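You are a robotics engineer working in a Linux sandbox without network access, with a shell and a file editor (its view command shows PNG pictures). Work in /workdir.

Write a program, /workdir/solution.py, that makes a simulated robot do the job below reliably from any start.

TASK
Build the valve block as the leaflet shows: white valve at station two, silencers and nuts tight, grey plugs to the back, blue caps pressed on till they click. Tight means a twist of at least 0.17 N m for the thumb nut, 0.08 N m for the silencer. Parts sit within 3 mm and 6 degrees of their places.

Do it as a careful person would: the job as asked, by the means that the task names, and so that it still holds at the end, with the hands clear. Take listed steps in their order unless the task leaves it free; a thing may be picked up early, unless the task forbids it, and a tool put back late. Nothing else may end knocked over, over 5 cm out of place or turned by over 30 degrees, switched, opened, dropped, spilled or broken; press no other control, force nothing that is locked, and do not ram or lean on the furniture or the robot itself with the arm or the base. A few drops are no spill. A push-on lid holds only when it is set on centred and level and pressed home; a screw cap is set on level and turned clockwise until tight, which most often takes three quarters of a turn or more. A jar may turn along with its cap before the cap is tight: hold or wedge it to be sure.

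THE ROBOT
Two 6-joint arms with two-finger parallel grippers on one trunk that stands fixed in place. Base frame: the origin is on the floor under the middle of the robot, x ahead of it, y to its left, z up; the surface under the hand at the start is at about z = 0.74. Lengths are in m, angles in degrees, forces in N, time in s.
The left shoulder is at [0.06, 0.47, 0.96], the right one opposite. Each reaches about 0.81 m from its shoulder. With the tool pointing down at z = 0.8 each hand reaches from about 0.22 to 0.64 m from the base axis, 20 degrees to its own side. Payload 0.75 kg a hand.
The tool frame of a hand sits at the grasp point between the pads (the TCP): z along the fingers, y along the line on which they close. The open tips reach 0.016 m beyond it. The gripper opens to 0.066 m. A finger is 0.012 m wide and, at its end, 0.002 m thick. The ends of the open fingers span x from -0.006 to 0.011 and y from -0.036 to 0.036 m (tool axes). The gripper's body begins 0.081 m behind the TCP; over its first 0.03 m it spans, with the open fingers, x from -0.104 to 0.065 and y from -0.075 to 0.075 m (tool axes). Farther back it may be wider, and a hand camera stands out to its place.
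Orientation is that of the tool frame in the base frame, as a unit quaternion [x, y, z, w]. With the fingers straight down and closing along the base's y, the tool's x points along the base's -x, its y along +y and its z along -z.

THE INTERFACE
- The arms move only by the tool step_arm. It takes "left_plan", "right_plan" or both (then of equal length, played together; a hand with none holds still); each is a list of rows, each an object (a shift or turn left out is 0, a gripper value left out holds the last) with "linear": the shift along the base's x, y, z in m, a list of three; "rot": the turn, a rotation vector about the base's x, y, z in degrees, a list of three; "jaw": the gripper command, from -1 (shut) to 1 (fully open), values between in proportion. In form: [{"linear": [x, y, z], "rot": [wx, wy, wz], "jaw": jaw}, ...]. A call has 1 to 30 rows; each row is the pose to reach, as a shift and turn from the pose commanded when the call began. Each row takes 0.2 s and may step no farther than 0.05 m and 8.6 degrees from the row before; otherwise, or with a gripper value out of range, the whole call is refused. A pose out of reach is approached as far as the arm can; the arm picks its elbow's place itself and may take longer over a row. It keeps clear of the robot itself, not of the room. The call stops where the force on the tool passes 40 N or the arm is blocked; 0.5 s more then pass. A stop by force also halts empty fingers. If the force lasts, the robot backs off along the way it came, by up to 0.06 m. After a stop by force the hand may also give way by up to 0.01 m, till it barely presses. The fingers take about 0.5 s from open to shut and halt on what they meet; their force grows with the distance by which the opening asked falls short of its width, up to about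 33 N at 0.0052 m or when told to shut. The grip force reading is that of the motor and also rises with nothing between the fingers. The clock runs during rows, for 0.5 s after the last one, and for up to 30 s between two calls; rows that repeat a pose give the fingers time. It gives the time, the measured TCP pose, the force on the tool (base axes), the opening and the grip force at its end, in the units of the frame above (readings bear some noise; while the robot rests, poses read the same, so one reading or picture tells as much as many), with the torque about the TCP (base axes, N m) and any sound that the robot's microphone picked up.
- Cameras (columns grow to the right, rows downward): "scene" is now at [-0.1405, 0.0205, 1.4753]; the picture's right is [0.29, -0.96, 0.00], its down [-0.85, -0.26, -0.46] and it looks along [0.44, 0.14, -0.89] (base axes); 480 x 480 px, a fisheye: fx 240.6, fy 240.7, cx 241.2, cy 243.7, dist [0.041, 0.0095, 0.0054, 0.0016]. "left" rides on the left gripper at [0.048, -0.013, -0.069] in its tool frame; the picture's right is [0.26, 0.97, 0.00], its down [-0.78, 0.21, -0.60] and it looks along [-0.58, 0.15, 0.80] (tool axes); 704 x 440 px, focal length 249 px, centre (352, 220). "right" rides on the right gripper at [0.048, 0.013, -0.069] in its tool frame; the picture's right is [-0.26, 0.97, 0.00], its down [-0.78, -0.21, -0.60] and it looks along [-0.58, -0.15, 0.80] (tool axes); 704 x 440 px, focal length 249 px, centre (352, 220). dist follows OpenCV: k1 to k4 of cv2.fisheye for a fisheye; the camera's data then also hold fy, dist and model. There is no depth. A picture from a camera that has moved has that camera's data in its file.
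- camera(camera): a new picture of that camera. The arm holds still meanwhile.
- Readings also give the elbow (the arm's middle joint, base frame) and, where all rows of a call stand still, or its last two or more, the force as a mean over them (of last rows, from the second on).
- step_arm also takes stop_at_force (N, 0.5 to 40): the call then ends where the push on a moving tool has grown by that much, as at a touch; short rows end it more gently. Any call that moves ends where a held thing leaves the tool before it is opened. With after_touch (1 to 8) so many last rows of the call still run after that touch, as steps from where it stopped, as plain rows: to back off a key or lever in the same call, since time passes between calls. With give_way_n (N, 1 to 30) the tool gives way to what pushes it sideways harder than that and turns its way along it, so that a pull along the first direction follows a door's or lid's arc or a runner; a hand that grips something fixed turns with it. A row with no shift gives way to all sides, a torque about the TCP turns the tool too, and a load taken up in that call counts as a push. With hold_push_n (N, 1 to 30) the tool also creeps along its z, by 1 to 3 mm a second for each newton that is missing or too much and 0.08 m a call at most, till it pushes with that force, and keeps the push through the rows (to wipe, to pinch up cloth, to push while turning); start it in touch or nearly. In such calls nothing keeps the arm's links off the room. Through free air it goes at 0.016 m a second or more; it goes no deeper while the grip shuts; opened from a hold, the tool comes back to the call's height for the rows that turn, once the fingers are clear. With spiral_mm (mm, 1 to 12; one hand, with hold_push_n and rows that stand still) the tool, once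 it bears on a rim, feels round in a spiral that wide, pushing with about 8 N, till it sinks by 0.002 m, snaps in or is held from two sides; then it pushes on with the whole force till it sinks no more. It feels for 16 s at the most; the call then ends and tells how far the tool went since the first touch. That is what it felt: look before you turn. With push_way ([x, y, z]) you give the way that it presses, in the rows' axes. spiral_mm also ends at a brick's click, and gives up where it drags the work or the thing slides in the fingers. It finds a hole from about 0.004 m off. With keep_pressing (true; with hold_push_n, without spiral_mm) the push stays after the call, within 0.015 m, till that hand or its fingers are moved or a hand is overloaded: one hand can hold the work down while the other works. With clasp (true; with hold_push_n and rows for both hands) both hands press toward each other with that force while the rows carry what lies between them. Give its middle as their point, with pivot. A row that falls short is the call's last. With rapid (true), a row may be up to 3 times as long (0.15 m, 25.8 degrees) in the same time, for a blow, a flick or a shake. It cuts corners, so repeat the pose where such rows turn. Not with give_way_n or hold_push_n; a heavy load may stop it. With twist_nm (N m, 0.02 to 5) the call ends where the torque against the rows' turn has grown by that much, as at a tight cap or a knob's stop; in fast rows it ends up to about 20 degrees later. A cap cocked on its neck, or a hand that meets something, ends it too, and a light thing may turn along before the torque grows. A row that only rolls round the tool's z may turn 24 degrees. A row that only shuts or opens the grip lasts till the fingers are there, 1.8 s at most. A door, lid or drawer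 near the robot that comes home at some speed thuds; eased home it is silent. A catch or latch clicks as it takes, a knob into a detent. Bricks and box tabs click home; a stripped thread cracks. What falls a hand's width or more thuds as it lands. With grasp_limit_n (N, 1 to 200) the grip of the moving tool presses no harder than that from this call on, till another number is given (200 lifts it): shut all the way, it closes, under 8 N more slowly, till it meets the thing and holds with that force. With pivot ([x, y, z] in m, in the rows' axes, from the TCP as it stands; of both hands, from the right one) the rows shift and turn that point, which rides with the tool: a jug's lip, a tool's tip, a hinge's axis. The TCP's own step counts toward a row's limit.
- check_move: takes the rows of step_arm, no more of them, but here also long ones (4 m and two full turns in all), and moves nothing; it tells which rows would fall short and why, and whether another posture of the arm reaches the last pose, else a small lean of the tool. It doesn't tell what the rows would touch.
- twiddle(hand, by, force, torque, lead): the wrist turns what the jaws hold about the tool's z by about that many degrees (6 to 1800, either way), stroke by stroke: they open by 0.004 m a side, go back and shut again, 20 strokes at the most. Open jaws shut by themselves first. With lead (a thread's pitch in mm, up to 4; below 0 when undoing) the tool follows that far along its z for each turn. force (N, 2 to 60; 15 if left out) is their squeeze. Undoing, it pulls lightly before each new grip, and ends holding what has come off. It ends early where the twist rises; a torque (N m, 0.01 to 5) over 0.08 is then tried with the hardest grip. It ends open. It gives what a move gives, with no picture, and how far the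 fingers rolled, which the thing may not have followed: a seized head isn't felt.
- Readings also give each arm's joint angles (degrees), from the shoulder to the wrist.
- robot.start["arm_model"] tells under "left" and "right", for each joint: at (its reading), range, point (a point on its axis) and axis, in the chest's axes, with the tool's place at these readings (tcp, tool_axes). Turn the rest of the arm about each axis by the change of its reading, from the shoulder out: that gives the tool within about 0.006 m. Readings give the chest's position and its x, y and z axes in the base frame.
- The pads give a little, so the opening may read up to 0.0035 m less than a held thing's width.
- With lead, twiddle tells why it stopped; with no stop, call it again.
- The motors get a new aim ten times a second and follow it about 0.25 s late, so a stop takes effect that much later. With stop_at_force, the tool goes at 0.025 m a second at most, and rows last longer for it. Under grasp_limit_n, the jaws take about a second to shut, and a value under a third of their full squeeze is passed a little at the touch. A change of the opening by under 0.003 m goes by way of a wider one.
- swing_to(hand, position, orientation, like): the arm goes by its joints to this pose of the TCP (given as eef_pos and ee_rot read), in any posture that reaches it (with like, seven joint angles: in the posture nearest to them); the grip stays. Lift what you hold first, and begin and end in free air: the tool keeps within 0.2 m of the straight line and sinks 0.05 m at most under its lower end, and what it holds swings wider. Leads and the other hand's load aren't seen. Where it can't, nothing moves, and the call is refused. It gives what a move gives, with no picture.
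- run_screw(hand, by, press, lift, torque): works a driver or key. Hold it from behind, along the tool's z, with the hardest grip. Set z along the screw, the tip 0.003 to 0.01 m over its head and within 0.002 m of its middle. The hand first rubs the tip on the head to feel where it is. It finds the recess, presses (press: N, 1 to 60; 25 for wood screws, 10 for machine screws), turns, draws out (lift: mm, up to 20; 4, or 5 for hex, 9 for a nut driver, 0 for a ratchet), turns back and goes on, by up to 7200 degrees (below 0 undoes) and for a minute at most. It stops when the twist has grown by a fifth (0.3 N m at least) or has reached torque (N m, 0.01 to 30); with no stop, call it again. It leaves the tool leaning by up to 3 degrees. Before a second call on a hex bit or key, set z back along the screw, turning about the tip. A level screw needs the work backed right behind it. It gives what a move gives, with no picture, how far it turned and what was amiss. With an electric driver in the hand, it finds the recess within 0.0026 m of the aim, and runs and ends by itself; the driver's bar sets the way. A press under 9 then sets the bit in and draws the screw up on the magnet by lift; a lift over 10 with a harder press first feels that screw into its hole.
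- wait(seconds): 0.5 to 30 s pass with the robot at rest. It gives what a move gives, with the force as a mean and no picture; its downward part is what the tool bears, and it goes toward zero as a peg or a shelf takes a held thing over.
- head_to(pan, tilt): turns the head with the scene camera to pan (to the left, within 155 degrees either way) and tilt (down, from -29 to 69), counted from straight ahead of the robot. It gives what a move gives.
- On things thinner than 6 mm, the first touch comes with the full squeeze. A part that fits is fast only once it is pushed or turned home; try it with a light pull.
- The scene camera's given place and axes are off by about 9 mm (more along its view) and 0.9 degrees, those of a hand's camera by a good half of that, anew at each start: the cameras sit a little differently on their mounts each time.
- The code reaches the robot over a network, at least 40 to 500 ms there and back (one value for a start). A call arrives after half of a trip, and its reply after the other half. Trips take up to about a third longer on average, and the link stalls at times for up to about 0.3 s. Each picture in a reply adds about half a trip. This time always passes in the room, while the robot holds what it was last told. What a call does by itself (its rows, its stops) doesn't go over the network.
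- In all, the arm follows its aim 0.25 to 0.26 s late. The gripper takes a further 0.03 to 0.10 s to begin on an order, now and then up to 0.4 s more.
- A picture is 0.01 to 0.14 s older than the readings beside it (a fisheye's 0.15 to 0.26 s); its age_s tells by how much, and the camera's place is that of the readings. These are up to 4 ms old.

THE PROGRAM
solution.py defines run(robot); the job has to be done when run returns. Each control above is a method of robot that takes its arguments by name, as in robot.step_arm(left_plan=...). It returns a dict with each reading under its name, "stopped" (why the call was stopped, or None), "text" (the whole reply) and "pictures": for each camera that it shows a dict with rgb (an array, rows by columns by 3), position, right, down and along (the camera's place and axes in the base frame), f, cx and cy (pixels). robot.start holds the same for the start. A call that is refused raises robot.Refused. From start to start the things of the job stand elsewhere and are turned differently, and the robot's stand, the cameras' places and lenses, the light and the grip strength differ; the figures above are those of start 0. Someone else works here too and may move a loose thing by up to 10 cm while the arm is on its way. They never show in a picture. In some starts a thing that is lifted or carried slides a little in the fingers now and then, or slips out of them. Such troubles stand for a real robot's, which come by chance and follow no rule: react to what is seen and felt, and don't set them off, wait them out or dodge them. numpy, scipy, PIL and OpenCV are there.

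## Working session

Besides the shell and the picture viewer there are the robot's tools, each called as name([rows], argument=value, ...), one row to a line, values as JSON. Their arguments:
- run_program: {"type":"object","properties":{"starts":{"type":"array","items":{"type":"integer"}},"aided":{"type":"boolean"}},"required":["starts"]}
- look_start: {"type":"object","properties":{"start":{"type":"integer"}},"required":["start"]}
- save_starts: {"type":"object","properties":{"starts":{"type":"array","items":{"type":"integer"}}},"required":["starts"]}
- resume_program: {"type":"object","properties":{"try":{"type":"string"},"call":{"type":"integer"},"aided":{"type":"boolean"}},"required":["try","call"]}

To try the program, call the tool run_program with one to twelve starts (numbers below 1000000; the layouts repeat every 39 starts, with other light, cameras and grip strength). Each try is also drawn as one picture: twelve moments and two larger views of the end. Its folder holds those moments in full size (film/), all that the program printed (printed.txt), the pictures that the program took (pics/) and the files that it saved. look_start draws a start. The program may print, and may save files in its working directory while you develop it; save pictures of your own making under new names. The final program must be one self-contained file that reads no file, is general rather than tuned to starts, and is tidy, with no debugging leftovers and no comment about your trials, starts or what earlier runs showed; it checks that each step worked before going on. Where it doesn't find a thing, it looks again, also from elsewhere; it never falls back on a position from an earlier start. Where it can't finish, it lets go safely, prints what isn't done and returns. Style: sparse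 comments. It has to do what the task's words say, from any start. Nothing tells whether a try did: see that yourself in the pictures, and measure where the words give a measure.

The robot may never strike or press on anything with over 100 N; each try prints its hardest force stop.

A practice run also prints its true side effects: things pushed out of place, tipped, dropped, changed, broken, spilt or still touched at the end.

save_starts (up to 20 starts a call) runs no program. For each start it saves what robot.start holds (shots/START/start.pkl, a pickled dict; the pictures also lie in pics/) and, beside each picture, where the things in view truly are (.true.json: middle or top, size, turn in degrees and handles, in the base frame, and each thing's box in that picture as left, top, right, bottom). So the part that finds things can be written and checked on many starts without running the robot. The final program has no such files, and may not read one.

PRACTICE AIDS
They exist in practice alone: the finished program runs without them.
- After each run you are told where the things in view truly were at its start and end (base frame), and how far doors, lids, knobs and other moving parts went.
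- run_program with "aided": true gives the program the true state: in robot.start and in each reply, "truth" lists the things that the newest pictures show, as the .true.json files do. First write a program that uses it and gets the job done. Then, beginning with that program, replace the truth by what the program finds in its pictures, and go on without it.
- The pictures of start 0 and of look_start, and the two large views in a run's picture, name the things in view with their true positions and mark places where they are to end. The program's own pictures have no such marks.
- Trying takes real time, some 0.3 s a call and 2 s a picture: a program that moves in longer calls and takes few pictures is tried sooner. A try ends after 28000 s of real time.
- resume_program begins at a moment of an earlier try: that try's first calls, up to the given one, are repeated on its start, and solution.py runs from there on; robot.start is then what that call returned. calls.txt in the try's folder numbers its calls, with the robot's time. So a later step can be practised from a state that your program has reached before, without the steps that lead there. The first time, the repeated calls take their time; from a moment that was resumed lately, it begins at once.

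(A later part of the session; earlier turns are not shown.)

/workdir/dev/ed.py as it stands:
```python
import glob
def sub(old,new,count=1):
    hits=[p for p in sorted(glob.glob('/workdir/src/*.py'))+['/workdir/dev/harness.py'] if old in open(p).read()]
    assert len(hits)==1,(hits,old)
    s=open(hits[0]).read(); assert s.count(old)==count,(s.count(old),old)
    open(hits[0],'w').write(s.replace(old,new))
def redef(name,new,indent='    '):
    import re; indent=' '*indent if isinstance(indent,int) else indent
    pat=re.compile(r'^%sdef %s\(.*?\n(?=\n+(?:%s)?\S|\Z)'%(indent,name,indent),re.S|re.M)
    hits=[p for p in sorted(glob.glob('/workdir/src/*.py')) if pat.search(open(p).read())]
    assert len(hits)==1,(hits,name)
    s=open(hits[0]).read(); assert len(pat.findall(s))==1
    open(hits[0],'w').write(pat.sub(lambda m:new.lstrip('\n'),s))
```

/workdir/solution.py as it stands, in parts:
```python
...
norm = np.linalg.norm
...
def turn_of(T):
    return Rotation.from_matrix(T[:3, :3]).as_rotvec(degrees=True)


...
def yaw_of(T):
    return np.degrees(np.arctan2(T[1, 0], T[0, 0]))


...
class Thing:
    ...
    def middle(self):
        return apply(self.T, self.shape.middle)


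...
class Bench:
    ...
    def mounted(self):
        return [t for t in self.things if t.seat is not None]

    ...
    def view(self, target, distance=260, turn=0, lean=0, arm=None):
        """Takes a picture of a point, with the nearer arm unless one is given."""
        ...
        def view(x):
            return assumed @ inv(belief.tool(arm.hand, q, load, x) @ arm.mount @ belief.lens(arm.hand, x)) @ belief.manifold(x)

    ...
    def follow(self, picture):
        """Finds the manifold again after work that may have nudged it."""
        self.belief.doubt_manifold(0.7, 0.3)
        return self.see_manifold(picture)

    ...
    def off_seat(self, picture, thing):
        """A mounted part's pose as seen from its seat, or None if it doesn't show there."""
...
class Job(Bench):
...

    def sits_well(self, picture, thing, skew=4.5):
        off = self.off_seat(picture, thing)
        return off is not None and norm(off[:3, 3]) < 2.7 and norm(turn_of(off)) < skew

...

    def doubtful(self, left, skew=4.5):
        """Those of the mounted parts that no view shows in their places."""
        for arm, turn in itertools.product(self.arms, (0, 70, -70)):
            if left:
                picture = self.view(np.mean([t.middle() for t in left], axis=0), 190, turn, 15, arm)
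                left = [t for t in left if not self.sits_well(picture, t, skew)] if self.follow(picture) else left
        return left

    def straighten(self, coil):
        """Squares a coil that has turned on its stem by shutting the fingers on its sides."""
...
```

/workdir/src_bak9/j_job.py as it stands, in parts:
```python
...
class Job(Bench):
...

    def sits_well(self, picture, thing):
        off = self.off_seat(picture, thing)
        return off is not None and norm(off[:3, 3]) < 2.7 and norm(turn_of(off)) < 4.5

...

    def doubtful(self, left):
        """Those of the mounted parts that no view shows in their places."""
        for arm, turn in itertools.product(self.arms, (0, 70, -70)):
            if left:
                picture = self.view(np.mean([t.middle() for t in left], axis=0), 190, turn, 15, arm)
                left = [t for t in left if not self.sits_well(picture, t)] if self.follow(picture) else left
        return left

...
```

run_program(starts=[119,122,127,148,152,80], aided=true)

```text
start 119: the program ran to its end; ended at 759 s after 341 calls; force stops 0; side effects: none; picture: runs/050_start119/film.png
truly, at the start (base frame, m): valve manifold middle [0.429, -0.034, 0.785], turned -94.0 degrees; seal plate middle [0.508, -0.366, 0.757], turned -65.0 degrees; clamp bar middle [0.444, -0.396, 0.76], turned -65.0 degrees; solenoid valve middle [0.574, 0.247, 0.772], turned 159.0 degrees; valve coil middle [0.299, 0.239, 0.754], turned -27.0 degrees; solenoid valve middle [0.444, 0.181, 0.772], turned 145.0 degrees; valve coil middle [0.551, -0.118, 0.754], turned 127.0 degrees; solenoid valve middle [0.369, 0.27, 0.772], turned -39.0 degrees; valve coil middle [0.556, 0.007, 0.754], turned -80.0 degrees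; solenoid valve middle [0.581, 0.384, 0.772], turned 140.0 degrees; valve coil middle [0.369, 0.389, 0.754], turned 106.0 degrees; coil cap middle [0.281, 0.053, 0.746], turned 125.0 degrees; coil cap middle [0.338, 0.107, 0.746], turned -123.0 degrees; coil cap middle [0.327, 0.002, 0.746], turned -135.0 degrees; thumb nut middle [0.32, -0.14, 0.747], turned 53.0 degrees; silencer middle [0.333, -0.293, 0.766], turned 72.0 degrees
truly, at the end (base frame, m): valve manifold middle [0.429, -0.034, 0.785], turned -94.0 degrees; seal plate middle [0.429, -0.034, 0.772], turned 86.0 degrees; clamp bar middle [0.444, -0.396, 0.76], turned -65.0 degrees; solenoid valve middle [0.574, 0.247, 0.772], turned 159.0 degrees; valve coil middle [0.449, -0.016, 0.818], turned -96.0 degrees; solenoid valve middle [0.431, -0.014, 0.806], turned -94.0 degrees; valve coil middle [0.551, -0.118, 0.754], turned 127.0 degrees; solenoid valve middle [0.369, 0.27, 0.772], turned -39.0 degrees; valve coil middle [0.556, 0.007, 0.754], turned -80.0 degrees; solenoid valve middle [0.434, 0.026, 0.806], turned -94.0 degrees; valve coil middle [0.452, 0.024, 0.818], turned -101.0 degrees; coil cap middle [0.443, -0.015, 0.838], turned 120.0 degrees; coil cap middle [0.22, 0.056, 0.746], turned -144.0 degrees; coil cap middle [0.446, 0.025, 0.838], turned -109.0 degrees; thumb nut middle [0.32, -0.14, 0.747], turned 53.0 degrees; silencer middle [0.333, -0.293, 0.766], turned 72.0 degrees

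start 122: the program ran to its end; ended at 396 s after 190 calls; force stops 0; side effects: none; picture: runs/050_start122/film.png
truly, at the start (base frame, m): valve manifold middle [0.486, -0.035, 0.785], turned -89.0 degrees; seal plate middle [0.572, -0.37, 0.757], turned -59.0 degrees; clamp bar middle [0.512, -0.405, 0.76], turned -59.0 degrees; solenoid valve middle [0.529, 0.198, 0.772], turned 102.0 degrees; valve coil middle [0.398, 0.163, 0.754], turned 130.0 degrees; solenoid valve middle [0.589, 0.128, 0.772], turned -26.0 degrees; valve coil middle [0.57, 0.301, 0.754], turned -15.0 degrees; solenoid valve middle [0.649, 0.244, 0.772], turned -78.0 degrees; valve coil middle [0.427, 0.222, 0.754], turned -136.0 degrees; solenoid valve middle [0.495, 0.264, 0.772], turned 126.0 degrees; valve coil middle [0.414, 0.283, 0.754], turned -68.0 degrees; coil cap middle [0.341, 0.032, 0.746], turned 92.0 degrees; coil cap middle [0.292, -0.111, 0.746], turned -147.0 degrees; coil cap middle [0.4, -0.078, 0.746], turned -145.0 degrees; thumb nut middle [0.339, -0.099, 0.747], turned -115.0 degrees; silencer middle [0.364, -0.151, 0.759], turned -66.0 degrees
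truly, at the end (base frame, m): valve manifold middle [0.486, -0.035, 0.785], turned -89.0 degrees; seal plate middle [0.486, -0.035, 0.772], turned -89.0 degrees; clamp bar middle [0.512, -0.405, 0.76], turned -59.0 degrees; solenoid valve middle [0.529, 0.198, 0.772], turned 102.0 degrees; valve coil middle [0.346, 0.118, 0.754], turned 30.0 degrees; solenoid valve middle [0.486, -0.015, 0.806], turned -89.0 degrees; valve coil middle [0.502, 0.025, 0.818], turned -89.0 degrees; solenoid valve middle [0.649, 0.244, 0.772], turned -78.0 degrees; valve coil middle [0.427, 0.222, 0.754], turned -136.0 degrees; solenoid valve middle [0.485, 0.025, 0.806], turned -89.0 degrees; valve coil middle [0.414, 0.283, 0.754], turned -68.0 degrees; coil cap middle [0.266, 0.08, 0.746], turned 103.0 degrees; coil cap middle [0.341, 0.032, 0.746], turned 92.0 degrees; coil cap middle [0.292, -0.111, 0.746], turned -147.0 degrees; coil cap middle [0.4, -0.078, 0.746], turned -145.0 degrees; thumb nut middle [0.339, -0.099, 0.747], turned -115.0 degrees
Trouble: the coil is upside down.

start 127: the program ran to its end; ended at 845 s after 387 calls; force stops 0; side effects: none; picture: runs/050_start127/film.png
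truly, at the start (base frame, m): valve manifold middle [0.464, -0.023, 0.785], turned -90.0 degrees; seal plate middle [0.581, -0.356, 0.757], turned -93.0 degrees; clamp bar middle [0.511, -0.352, 0.76], turned -93.0 degrees; solenoid valve middle [0.59, 0.183, 0.772], turned 21.0 degrees; valve coil middle [0.335, 0.077, 0.754], turned 43.0 degrees; solenoid valve middle [0.301, 0.228, 0.772], turned 82.0 degrees; valve coil middle [0.473, 0.328, 0.754], turned -148.0 degrees; solenoid valve middle [0.574, 0.32, 0.772], turned 14.0 degrees; valve coil middle [0.411, 0.315, 0.754], turned 11.0 degrees; solenoid valve middle [0.505, 0.229, 0.772], turned 138.0 degrees; valve coil middle [0.347, 0.287, 0.754], turned -48.0 degrees; coil cap middle [0.366, 0.174, 0.746], turned -90.0 degrees; silencer middle [0.289, -0.24, 0.759], turned 173.0 degrees; silencer middle [0.426, -0.239, 0.759], turned 47.0 degrees; silencer holder middle [0.35, -0.275, 0.747], turned -90.0 degrees; ribbed rest middle [0.556, -0.355, 0.747], turned -93.0 degrees
truly, at the end (base frame, m): valve manifold middle [0.464, -0.023, 0.785], turned -90.0 degrees; seal plate middle [0.464, -0.022, 0.772], turned 90.0 degrees; clamp bar middle [0.511, -0.352, 0.76], turned -93.0 degrees; solenoid valve middle [0.59, 0.183, 0.772], turned 21.0 degrees; valve coil middle [0.335, 0.077, 0.754], turned 43.0 degrees; solenoid valve middle [0.464, -0.002, 0.806], turned -90.0 degrees; valve coil middle [0.473, 0.328, 0.754], turned -148.0 degrees; solenoid valve middle [0.464, 0.037, 0.806], turned -90.0 degrees; valve coil middle [0.482, 0.037, 0.818], turned -89.0 degrees; solenoid valve middle [0.505, 0.229, 0.772], turned 138.0 degrees; valve coil middle [0.482, -0.002, 0.818], turned -84.0 degrees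; coil cap middle [0.476, -0.002, 0.838], turned 41.0 degrees; coil cap middle [0.476, 0.037, 0.838], turned -87.0 degrees; thumb nut middle [0.317, -0.07, 0.747], turned 12.0 degrees; silencer middle [0.426, -0.239, 0.759], turned 47.0 degrees; silencer holder middle [0.35, -0.275, 0.747], turned -90.0 degrees
Trouble: the cap isn't where it was.

start 148: the program ran to its end; ended at 684 s after 318 calls; force stops 0; side effects: none; picture: runs/050_start148/film.png
truly, at the start (base frame, m): valve manifold middle [0.41, -0.016, 0.785], turned -96.0 degrees; seal plate middle [0.492, -0.345, 0.757], turned -90.0 degrees; clamp bar middle [0.422, -0.345, 0.76], turned -90.0 degrees; solenoid valve middle [0.64, 0.174, 0.772], turned 69.0 degrees; valve coil middle [0.518, -0.039, 0.754], turned 135.0 degrees; solenoid valve middle [0.484, 0.206, 0.772], turned -159.0 degrees; valve coil middle [0.565, 0.203, 0.754], turned 15.0 degrees; solenoid valve middle [0.472, 0.322, 0.772], turned 137.0 degrees; valve coil middle [0.521, 0.121, 0.754], turned -177.0 degrees; solenoid valve middle [0.388, 0.264, 0.772], turned 10.0 degrees; valve coil middle [0.332, 0.255, 0.754], turned -84.0 degrees; coil cap middle [0.318, 0.054, 0.746], turned 79.0 degrees; thumb nut middle [0.337, -0.211, 0.747], turned -72.0 degrees; silencer middle [0.272, -0.251, 0.766], turned 66.0 degrees; silencer middle [0.361, -0.292, 0.759], turned 144.0 degrees; silencer holder middle [0.262, -0.274, 0.747], turned -114.0 degrees
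truly, at the end (base frame, m): valve manifold middle [0.41, -0.016, 0.785], turned -96.0 degrees; seal plate middle [0.411, -0.016, 0.772], turned -96.0 degrees; clamp bar middle [0.422, -0.345, 0.76], turned -90.0 degrees; solenoid valve middle [0.64, 0.174, 0.772], turned 69.0 degrees; valve coil middle [0.518, -0.039, 0.754], turned 135.0 degrees; solenoid valve middle [0.412, 0.003, 0.806], turned -96.0 degrees; valve coil middle [0.565, 0.203, 0.754], turned 15.0 degrees; solenoid valve middle [0.472, 0.322, 0.772], turned 137.0 degrees; valve coil middle [0.43, 0.001, 0.818], turned -96.0 degrees; solenoid valve middle [0.416, 0.043, 0.806], turned -96.0 degrees; valve coil middle [0.433, 0.042, 0.818], turned -97.0 degrees; coil cap middle [0.428, 0.042, 0.838], turned 174.0 degrees; coil cap middle [0.424, 0.002, 0.838], turned 83.0 degrees; thumb nut middle [0.337, -0.211, 0.747], turned -72.0 degrees; silencer middle [0.272, -0.251, 0.766], turned 66.0 degrees; silencer middle [0.361, -0.292, 0.759], turned 144.0 degrees

start 152: the program ran to its end; ended at 590 s after 279 calls; force stops 0; side effects: none; picture: runs/050_start152/film.png
truly, at the start (base frame, m): valve manifold middle [0.502, -0.2, 0.785], turned -93.0 degrees; seal plate middle [0.577, -0.481, 0.757], turned -82.0 degrees; clamp bar middle [0.508, -0.49, 0.76], turned -82.0 degrees; solenoid valve middle [0.533, 0.011, 0.772], turned 130.0 degrees; valve coil middle [0.325, 0.159, 0.754], turned -61.0 degrees; solenoid valve middle [0.61, 0.052, 0.772], turned -61.0 degrees; valve coil middle [0.33, 0.054, 0.754], turned -26.0 degrees; solenoid valve middle [0.544, 0.112, 0.772], turned -19.0 degrees; valve coil middle [0.37, 0.254, 0.754], turned -106.0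 degrees; solenoid valve middle [0.555, 0.241, 0.772], turned -137.0 degrees; valve coil middle [0.429, 0.023, 0.754], turned 172.0 degrees; coil cap middle [0.357, -0.027, 0.746], turned 113.0 degrees; coil cap middle [0.36, -0.151, 0.746], turned -138.0 degrees; coil cap middle [0.393, -0.083, 0.746], turned 107.0 degrees; thumb nut middle [0.296, -0.167, 0.747], turned 25.0 degrees; silencer middle [0.295, -0.254, 0.759], turned 96.0 degrees
truly, at the end (base frame, m): valve manifold middle [0.502, -0.2, 0.785], turned -93.0 degrees; seal plate middle [0.503, -0.2, 0.772], turned 87.0 degrees; clamp bar middle [0.508, -0.49, 0.76], turned -82.0 degrees; solenoid valve middle [0.533, 0.011, 0.772], turned 130.0 degrees; valve coil middle [0.325, 0.159, 0.754], turned -61.0 degrees; solenoid valve middle [0.503, -0.18, 0.806], turned -92.0 degrees; valve coil middle [0.376, 0.021, 0.754], turned -33.0 degrees; solenoid valve middle [0.544, 0.112, 0.772], turned -19.0 degrees; valve coil middle [0.523, -0.142, 0.818], turned -94.0 degrees; solenoid valve middle [0.505, -0.14, 0.806], turned -93.0 degrees; valve coil middle [0.503, 0.059, 0.754], turned -170.0 degrees; coil cap middle [0.357, -0.027, 0.746], turned 113.0 degrees; thumb nut middle [0.363, -0.237, 0.747], turned -168.0 degrees; silencer middle [0.314, -0.41, 0.759], turned 56.0 degrees; silencer holder middle [0.4, -0.425, 0.747], turned -90.0 degrees; ribbed rest middle [0.553, -0.484, 0.747], turned -82.0 degrees
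Trouble: the coil is upside down.
Trouble: the coil isn't where it was.

start 80: the program ran to its end; ended at 449 s after 197 calls; force stops 0; side effects: none; picture: runs/050_start80/film.png
truly, at the start (base frame, m): valve manifold middle [0.429, -0.034, 0.785], turned -94.0 degrees; seal plate middle [0.508, -0.366, 0.757], turned -65.0 degrees; clamp bar middle [0.444, -0.396, 0.76], turned -65.0 degrees; solenoid valve middle [0.574, 0.247, 0.772], turned 159.0 degrees; valve coil middle [0.299, 0.239, 0.754], turned -27.0 degrees; solenoid valve middle [0.444, 0.181, 0.772], turned 145.0 degrees; valve coil middle [0.551, -0.118, 0.754], turned 127.0 degrees; solenoid valve middle [0.369, 0.27, 0.772], turned -39.0 degrees; valve coil middle [0.556, 0.007, 0.754], turned -80.0 degrees; solenoid valve middle [0.581, 0.384, 0.772], turned 140.0 degrees; valve coil middle [0.369, 0.389, 0.754], turned 106.0 degrees; coil cap middle [0.281, 0.053, 0.746], turned 125.0 degrees; coil cap middle [0.338, 0.107, 0.746], turned -123.0 degrees; coil cap middle [0.22, 0.056, 0.746], turned -144.0 degrees; coil cap middle [0.327, 0.002, 0.746], turned -135.0 degrees; thumb nut middle [0.32, -0.14, 0.747], turned 53.0 degrees
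truly, at the end (base frame, m): valve manifold middle [0.429, -0.034, 0.785], turned -94.0 degrees; seal plate middle [0.429, -0.034, 0.772], turned 85.0 degrees; clamp bar middle [0.444, -0.396, 0.76], turned -65.0 degrees; solenoid valve middle [0.574, 0.247, 0.772], turned 159.0 degrees; valve coil middle [0.452, 0.024, 0.818], turned -94.0 degrees; solenoid valve middle [0.431, -0.015, 0.806], turned -95.0 degrees; valve coil middle [0.551, -0.118, 0.754], turned 127.0 degrees; solenoid valve middle [0.369, 0.27, 0.772], turned -39.0 degrees; valve coil middle [0.556, 0.007, 0.754], turned -80.0 degrees; solenoid valve middle [0.434, 0.025, 0.806], turned -94.0 degrees; valve coil middle [0.273, 0.101, 0.754], turned 30.0 degrees; coil cap middle [0.281, 0.053, 0.746], turned 125.0 degrees; coil cap middle [0.338, 0.107, 0.746], turned -123.0 degrees; coil cap middle [0.22, 0.056, 0.746], turned -144.0 degrees; coil cap middle [0.327, 0.002, 0.746], turned -135.0 degrees; silencer middle [0.333, -0.293, 0.766], turned 72.0 degrees
Trouble: the coil is upside down.
```

```bash
cd /workdir/runs; for s in 119 127 148; do echo == $s; sed -n '/CK end/,$p' 050_start$s/out.txt | grep -v -E 'SITS (seal|valve|white|cap)' | cut -c1-120; done; for s in 122 152; do echo == $s; sed -n '/LAMP/,$p' 050_start$s/out.txt | grep -v -E 'CK|SITE|home' | cut -c1-130 | head -22; done
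```

```text
== 119
#292 CK end 613 cpu 103 mb 264
#298   SITS coil 0.82 [-0.4  0.6  0.2 -7.3  0.5] truth [-60.1  13.4  64.   -7.    0. ]
#298   SITS coil 0.68 [ 0.4 -0.2  0.4  5.8  0.1] truth [-19.5  12.2  64.    8.    0. ]
#300   SITS coil 0.77 [-0.4  0.2  0.6 -4.6  0.1] truth [-60.1  13.4  64.   -7.    0. ]
#300   SITS coil 0.91 [0.1 0.1 0.2 8.4 0.1] truth [-19.5  12.2  64.    8.    0. ]
#302   SITS coil 0.76 [-0.   0.4  0.3 -4.9  0.3] truth [-60.1  13.4  64.   -7.    0. ]
#302   SITS coil 0.76 [-0.1  0.4  0.4  7.1  0.3] truth [-19.5  12.2  64.    8.    0. ]
#307   SITS coil 0.72 [-0.3  0.1  0.5 -5.   0.5] truth [-60.1  13.4  64.   -7.    0. ]
#307   SITS coil 0.77 [ 0.1  0.3 -0.2  7.7  0.4] truth [-19.5  12.2  64.    8.    0. ]
#309   SITS coil 0.75 [-0.   0.8 -0.  -2.7  1.1] truth [-60.1  13.4  64.   -7.    0. ]
#309   SITS coil 0.75 [-0.2  0.1 -0.5  8.6  0.4] truth [-19.5  12.2  64.    8.    0. ]
#311   SITS coil 0.83 [0.1 0.1 0.3 7.7 0.2] truth [-19.5  12.2  64.    8.    0. ]
#327   SITS coil 0.84 [-0.4  0.4  0.  -6.9  0.2] truth [-60.1  13.4  64.   -7.    0. ]
#327   SITS coil 0.63 [ 0.   0.2 -0.1 -2.1  0.3] truth [-19.5  13.2  64.   -2.    0. ]
#329   SITS coil 0.87 [-0.3  0.2  0.4 -5.9  0.2] truth [-60.1  13.4  64.   -7.    0. ]
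#331   SITS coil 0.8 [-0.   0.5 -0.1 -6.3  0.1] truth [-60.1  13.4  64.   -7.    0. ]
#336   SITS coil 0.77 [-0.3  0.1  0.3 -5.6  0.4] truth [-60.1  13.4  64.   -7.    0. ]
#338   SITS coil 0.65 [ 0.2  0.6 -0.3 -2.7  1. ] truth [-60.1  13.4  64.   -7.    0. ]
== 127
#345 CK end 721 cpu 115 mb 262
#351   SITS coil 0.87 [ 0.1  0.3  0.  -8.1  0.1] truth [-60.8  12.6  64.   -8.    0. ]
#351   SITS coil 0.78 [0.1 0.1 0.1 4.8 0.5] truth [-20.4  12.5  64.    6.    0. ]
#353   SITS coil 0.82 [ 0.   0.2  0.3 -6.1  0.1] truth [-60.8  12.6  64.   -8.    0. ]
#353   SITS coil 0.93 [0.  0.2 0.1 5.2 0.5] truth [-20.4  12.5  64.    6.    0. ]
#355   SITS coil 0.79 [ 0.1  0.1  0.  -8.7  0.5] truth [-60.8  12.6  64.   -8.    0. ]
#355   SITS coil 0.72 [-0.1  0.2 -0.2  2.6  0.8] truth [-20.4  12.5  64.    6.    0. ]
#360   SITS coil 0.71 [-0.2  0.   0.1 -6.4  0.3] truth [-60.8  12.6  64.   -8.    0. ]
#362   SITS coil 0.81 [ 0.2  0.4 -0.4 -3.6  0.8] truth [-60.8  12.6  64.   -8.    0. ]
#364   SITS coil 0.95 [ 0.3  0.2 -0.2 -7.7  0.2] truth [-60.8  12.6  64.   -8.    0. ]
#380   SITS coil 0.75 [ 0.2  0.  -0.1  0.5  0.1] truth [-59.9  12.5  64.    1.    0. ]
#380   SITS coil 0.78 [0.1 0.1 0.  4.9 0.4] truth [-20.4  12.5  64.    6.    0. ]
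#382   SITS coil 0.95 [0.1 0.2 0.1 5.2 0.3] truth [-20.4  12.5  64.    6.    0. ]
#384   SITS coil 0.73 [-0.1  0.2 -0.1  3.4  0.8] truth [-20.4  12.5  64.    6.    0. ]
== 148
#266 CK end 551 cpu 118 mb 259
#269   SITS coil 0.64 [ 0.1  0.1 -0.1 -8.7  0.2] truth [-19.7  11.7  64.   -8.    0. ]
#269   SITS coil 0.74 [-0.   0.3  0.1  4.8  0.2] truth [-59.6  12.3  64.    6.    0. ]
#271   SITS coil 0.89 [-0.1  0.1 -0.  -7.6  0.5] truth [-19.7  11.7  64.   -8.    0. ]
#271   SITS coil 0.87 [0.1 0.3 0.1 5.9 0.1] truth [-59.6  12.3  64.    6.    0. ]
#273   SITS coil 0.76 [ -0.3   0.2  -0.5 -10.2   0.5] truth [-19.7  11.7  64.   -8.    0. ]
#273   SITS coil 0.74 [-0.   0.3 -0.7  6.4  0.6] truth [-59.6  12.3  64.    6.    0. ]
#277   SITS coil 0.72 [-0.5 -0.3 -0.1 -6.8  0.5] truth [-19.7  11.7  64.   -8.    0. ]
#277   SITS coil 0.69 [-0.2  0.3  0.2  5.5  0.2] truth [-59.6  12.3  64.    6.    0. ]
#279   SITS coil 0.6 [ 0.1  0.3 -0.5 -4.3  0.9] truth [-19.7  11.7  64.   -8.    0. ]
#279   SITS coil 0.75 [ 0.1  0.2 -0.5  9.2  0.8] truth [-59.6  12.3  64.    6.    0. ]
#281   SITS coil 0.78 [-0.5  0.3  0.1 -5.2  0.3] truth [-19.7  11.7  64.   -8.    0. ]
#281   SITS coil 0.91 [ 0.3  0.1 -0.2  5.   0.1] truth [-59.6  12.3  64.    6.    0. ]
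#298   home 11 [  0.5  -0.7 -48.2  -0.   -0.2   0.1] [-0.9  0.1 -2.8 -0.  -0.1  0. ]
#315   SITS coil 0.68 [ 0.4 -0.1  0.  -1.3  0.3] truth [-19.   12.6  64.    0.    0. ]
#315   SITS coil 0.81 [-0.2  0.1 -0.3 -1.5  0.3] truth [-60.2  11.3  64.   -1.    0. ]
== 122
#137 LAMP lacks False
#137 TROUBLE the coil is upside down
#155 MOVE coil left w 22 [563. 299. 740. -14.   0.] lean 15 -> seat -60.0 lean 15 [-50.  56.  44.  12.  67. 126.]
#159   locate True 0.75 [-0.8 -0.4  2.5 -0.  -0.  -0.7]
#165   picked True 0.44 w 20.9 [-0.   0.   1.8 -0.2  0.2 -0. ]
#168   held 0.55 [-1.7 -0.   2.9  0.3  0.4  0.2]
#168 LAMP lacks False
#168   at [ 0.1 -2.6 42.2 -0.1  0.9] truth [ 0.2 -3.5 42.   0.   1. ] F [-14.  17.  -2.]
#181   at [ 0.9  0.9 -0.7  0.3  0.5] truth [0.4 0.5 0.  1.  1. ] F [  7. -12.  12.]
#186   SITS coil 0.57 [ 0.5 -0.1  0.  -0.7  0.3] truth [-59.7  11.5  64.    0.    0. ]
== 152
#190 LAMP lacks False
#190 TROUBLE the coil is upside down
#206 MOVE coil right w 37 [438.  28. 739. 172.   0.] lean 15 -> seat -60.0 lean 15 [ 31.  44.  67.  14.  60. 120.]
#209 TROUBLE the coil isn't where it was
#221   found coil 0.67 [ 510.   62.  739. -171.    1.]
#221 MOVE coil left w 22 [ 374.  256.  739. -105.    0.] lean 0 -> [317.  35. 740. -30.   0.] lean 0 [ -60.   44.   79.    2.   59
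#224   locate True 0.86 [ 1.8 -1.5  1.9 -0.1 -0.1 -1. ]
#230   picked True 0.79 w 20.9 [-1.   0.   1.2 -0.2 -0.1  0. ]
#241 MOVE coil right w 22 [319.  34. 740. -30.   0.] lean 8 -> seat -60.0 lean 8 [38. 46. 63. -6. 65. 45.]
#246   locate True 0.88 [ 0.9  1.1 -1.5  0.2  0.1 -1.1]
#253   picked True 0.85 w 20.9 [ 0.7  0.  -1.2 -0.2  0.2 -0. ]
#256 LAMP lacks False
#256   at [-1.  -1.8 52.6  0.7  0.7] truth [-1.8 -2.7 53.   1.   0. ] F [3. 1. 4.]
#271   at [-0.4  0.5 -0.2  0.1  1.4] truth [-1.  -0.7  0.   0.   1. ] F [-10. -10.   7.]
#276   SITS coil 0.8 [ 0.5  0.  -0.4 -1.7  0.6] truth [-59.1  12.4  64.   -1.    0. ]
```

```bash
cd /workdir/dev && cat > e.py <<'EOF'
from ed import *
redef('inspect','''
    def inspect(self):
        """Squares the coils that have turned, then looks over the whole block."""
        yaws = {t: [] for t in self.mounted() if t.kind == "coil"}
        for turn in (0, 70, -70):
            picture = self.view(np.mean([coil.middle() for coil in yaws], axis=0), 190, turn, 15)
            for coil in yaws if self.follow(picture) else []:
                if (off := self.off_seat(picture, coil)) is not None:
                    yaws[coil].append(yaw_of(off))
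        for coil, seen in yaws.items():
            if seen and abs(np.mean(seen)) > 3:
                self.straighten(coil)
        for thing in self.doubtful(self.mounted()):
            print(f"Not sure that the {thing.kind} at {thing.seat[0, 3]:.0f} mm sits right.")
''')
EOF
python e.py; cd /workdir; cat src/[a-z]_*.py > solution.py; cat > dev/lint.py <<'EOF'
import ast,builtins,re,symtable
s=open('/workdir/solution.py').read(); g={}; exec(compile(s,'s','exec'),g)
def walk(t):
    for x in t.get_symbols():
        if x.is_global() and x.get_name() not in g and not hasattr(builtins,x.get_name()): print('undefined',x.get_name(),t.get_name())
    for c in t.get_children(): walk(c)
walk(symtable.symtable(s,'s','exec'))
tree=ast.parse(s)
names={n.name for n in ast.walk(tree) if isinstance(n,(ast.FunctionDef,ast.ClassDef))}|{k for k in g if not k.startswith('__')}
print('unused',[n for n in names if len(re.findall(r'\b%s\b'%n,s))<2])
attrs={n.attr for n in ast.walk(tree) if isinstance(n,ast.Attribute) and isinstance(n.value,ast.Name) and n.value.id in('self','arm','picture','thing') and isinstance(n.ctx,ast.Load)}
stored={n.attr for n in ast.walk(tree) if isinstance(n,ast.Attribute) and isinstance(n.ctx,ast.Store)}
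print('attrs',attrs-stored-names, 'lines',s.count('\n'),'longest',max(map(len,s.split('\n'))))
print(re.findall(r'.*(?:open\(|pickle|truth|imwrite|trial|start \d).*',s))
EOF
python dev/lint.py; tail -62 solution.py; grep -n '#' solution.py | cut -c1-150
```

```text
undefined row top
undefined x top
undefined a top
undefined xy top
undefined kind top
undefined _ top
undefined y top
unused []
attrs {'CORNER', 'ARM', 'MARGINS', 'CELL'} lines 2092 longest 158
[]
        for arm, turn in itertools.product(self.arms, (0, 70, -70)):
            if left:
                picture = self.view(np.mean([t.middle() for t in left], axis=0), 190, turn, 15, arm)
                left = [t for t in left if not self.sits_well(picture, t, skew)] if self.follow(picture) else left
        return left

    def straighten(self, coil):
        """Squares a coil that has turned on its stem by shutting the fingers on its sides."""
        frame, width, _ = PINCHES["coil"][0]
        grips = pinches(tr(z=2) @ frame, (0, 180), width, 0)
        costs = grip_costs(self.arms, grips, coil.T, Relief(self.others(coil)), 8, 40)
        if costs.min() < np.inf:
            k, n = np.unravel_index(costs.argmin(), costs.shape)
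            arm, grip = self.arms[k], grips[n]
            self.travel(arm, tr(z=50) @ coil.T @ grip.T)
            self.follow(arm.look())
            arm.jaws(width + 8)
            arm.home_in(tr(z=-2) @ coil.T @ grip.T, PAD, 1)
            arm.jaws(0)
            self.let_go(arm, 8)

    def inspect(self):
        """Squares the coils that have turned, then looks over the whole block."""
        yaws = {t: [] for t in self.mounted() if t.kind == "coil"}
        for turn in (0, 70, -70):
            picture = self.view(np.mean([coil.middle() for coil in yaws], axis=0), 190, turn, 15)
            for coil in yaws if self.follow(picture) else []:
                if (off := self.off_seat(picture, coil)) is not None:
                    yaws[coil].append(yaw_of(off))
        for coil, seen in yaws.items():
            if seen and abs(np.mean(seen)) > 3:
                self.straighten(coil)
        for thing in self.doubtful(self.mounted()):
            print(f"Not sure that the {thing.kind} at {thing.seat[0, 3]:.0f} mm sits right.")

    def build(self):
        self.survey()
        self.site = self.best_site()
        while self.steps_left():
            self.fill_seat()
        self.inspect()

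    def finish(self):
        """Empties the hands and takes them clear."""
        for arm in self.arms:
            with contextlib.suppress(Trouble, self.robot.Refused):
                if arm.held and arm.width > 5:
                    self.set_down(arm)
            with contextlib.suppress(Trouble, self.robot.Refused):
                if not arm.held:
                    arm.jaws(max(30, arm.width))
                self.park(arm)


def run(robot):
    job = Job(robot)
    try:
        job.build()
    except (Impasse, Trouble, robot.Refused) as trouble:
        left = ", ".join(kind for kind, _ in job.steps_left()) or "the last check"
        print(f"Stopped: {trouble}. Not done: {left}.")
    job.finish()
28:# ---------------------------------------------------------------- poses
116:# ---------------------------------------------------------------- shapes
118:# Ranges of blueness, greenness and brightness, on a log scale and counted from the mat's.
136:        self.edges = np.zeros((0, 14))  # point, tangent, two face normals, polarity, weight
137:        self.skin = np.zeros((0, 8))  # point, normal, area, colour
257:# ---------------------------------------------------------------- kinematics
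301:# ---------------------------------------------------------------- the parts
419:# Where a part is pinched: a frame between the pads, which close along its y, the width there and a cost.
424:# How far over its seat a part meets its pin, stud or port, and how low it must sink to be on it.
429:# Where a threaded part is gripped for its last turn, and the twist then read, with the wrist's friction.
432:# The leaflet's steps: each part and its seat in the manifold's frame.
458:# ---------------------------------------------------------------- hand cameras
667:# ---------------------------------------------------------------- finding things
672:# The rest is also sought under the seal and the bar on the rest, at these heights.
745:    # A nut or cap that lies upside down shows all the edges of an upright one, and more.
905:# ---------------------------------------------------------------- calibration
917:    # Joint offsets, sag, shift and tilt of the stand, shift and turn of the camera.
975:# ---------------------------------------------------------------- arms
980:# Each joint comes to a low pose from the same side, so that its friction always acts alike.
1185:# ---------------------------------------------------------------- planning
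1310:# ---------------------------------------------------------------- the bench
1314:# Only a view of both its ends tells the bar's place along its length and its distance.
1316:# Views on an arm's own side of the manifold: x, y from the manifold, distance, turn and lean.
1588:# ---------------------------------------------------------------- the job
```

```bash
cd /workdir/dev && cat > e.py <<'EOF'
from ed import *
sub('def sits_well(self, picture, thing, skew=4.5):','def sits_well(self, picture, thing):')
sub('norm(turn_of(off)) < skew','norm(turn_of(off)) < 4.5')
sub('def doubtful(self, left, skew=4.5):','def doubtful(self, left):')
sub('self.sits_well(picture, t, skew)','self.sits_well(picture, t)')
EOF
python e.py; cd /workdir; cat src/[a-z]_*.py > solution.py; python dev/lint.py | grep -v ' top$'; grep -n 'skew\b' solution.py; cp solution.py final_v1.py; df -h /workdir | tail -1
```

```text
unused []
attrs {'MARGINS', 'CELL', 'ARM', 'CORNER'} lines 2092 longest 158
[]
1774:                raise Trouble(f"the {kind} sits askew in the fingers")
/dev/vda        252G  7.9G   74G  10% /
```

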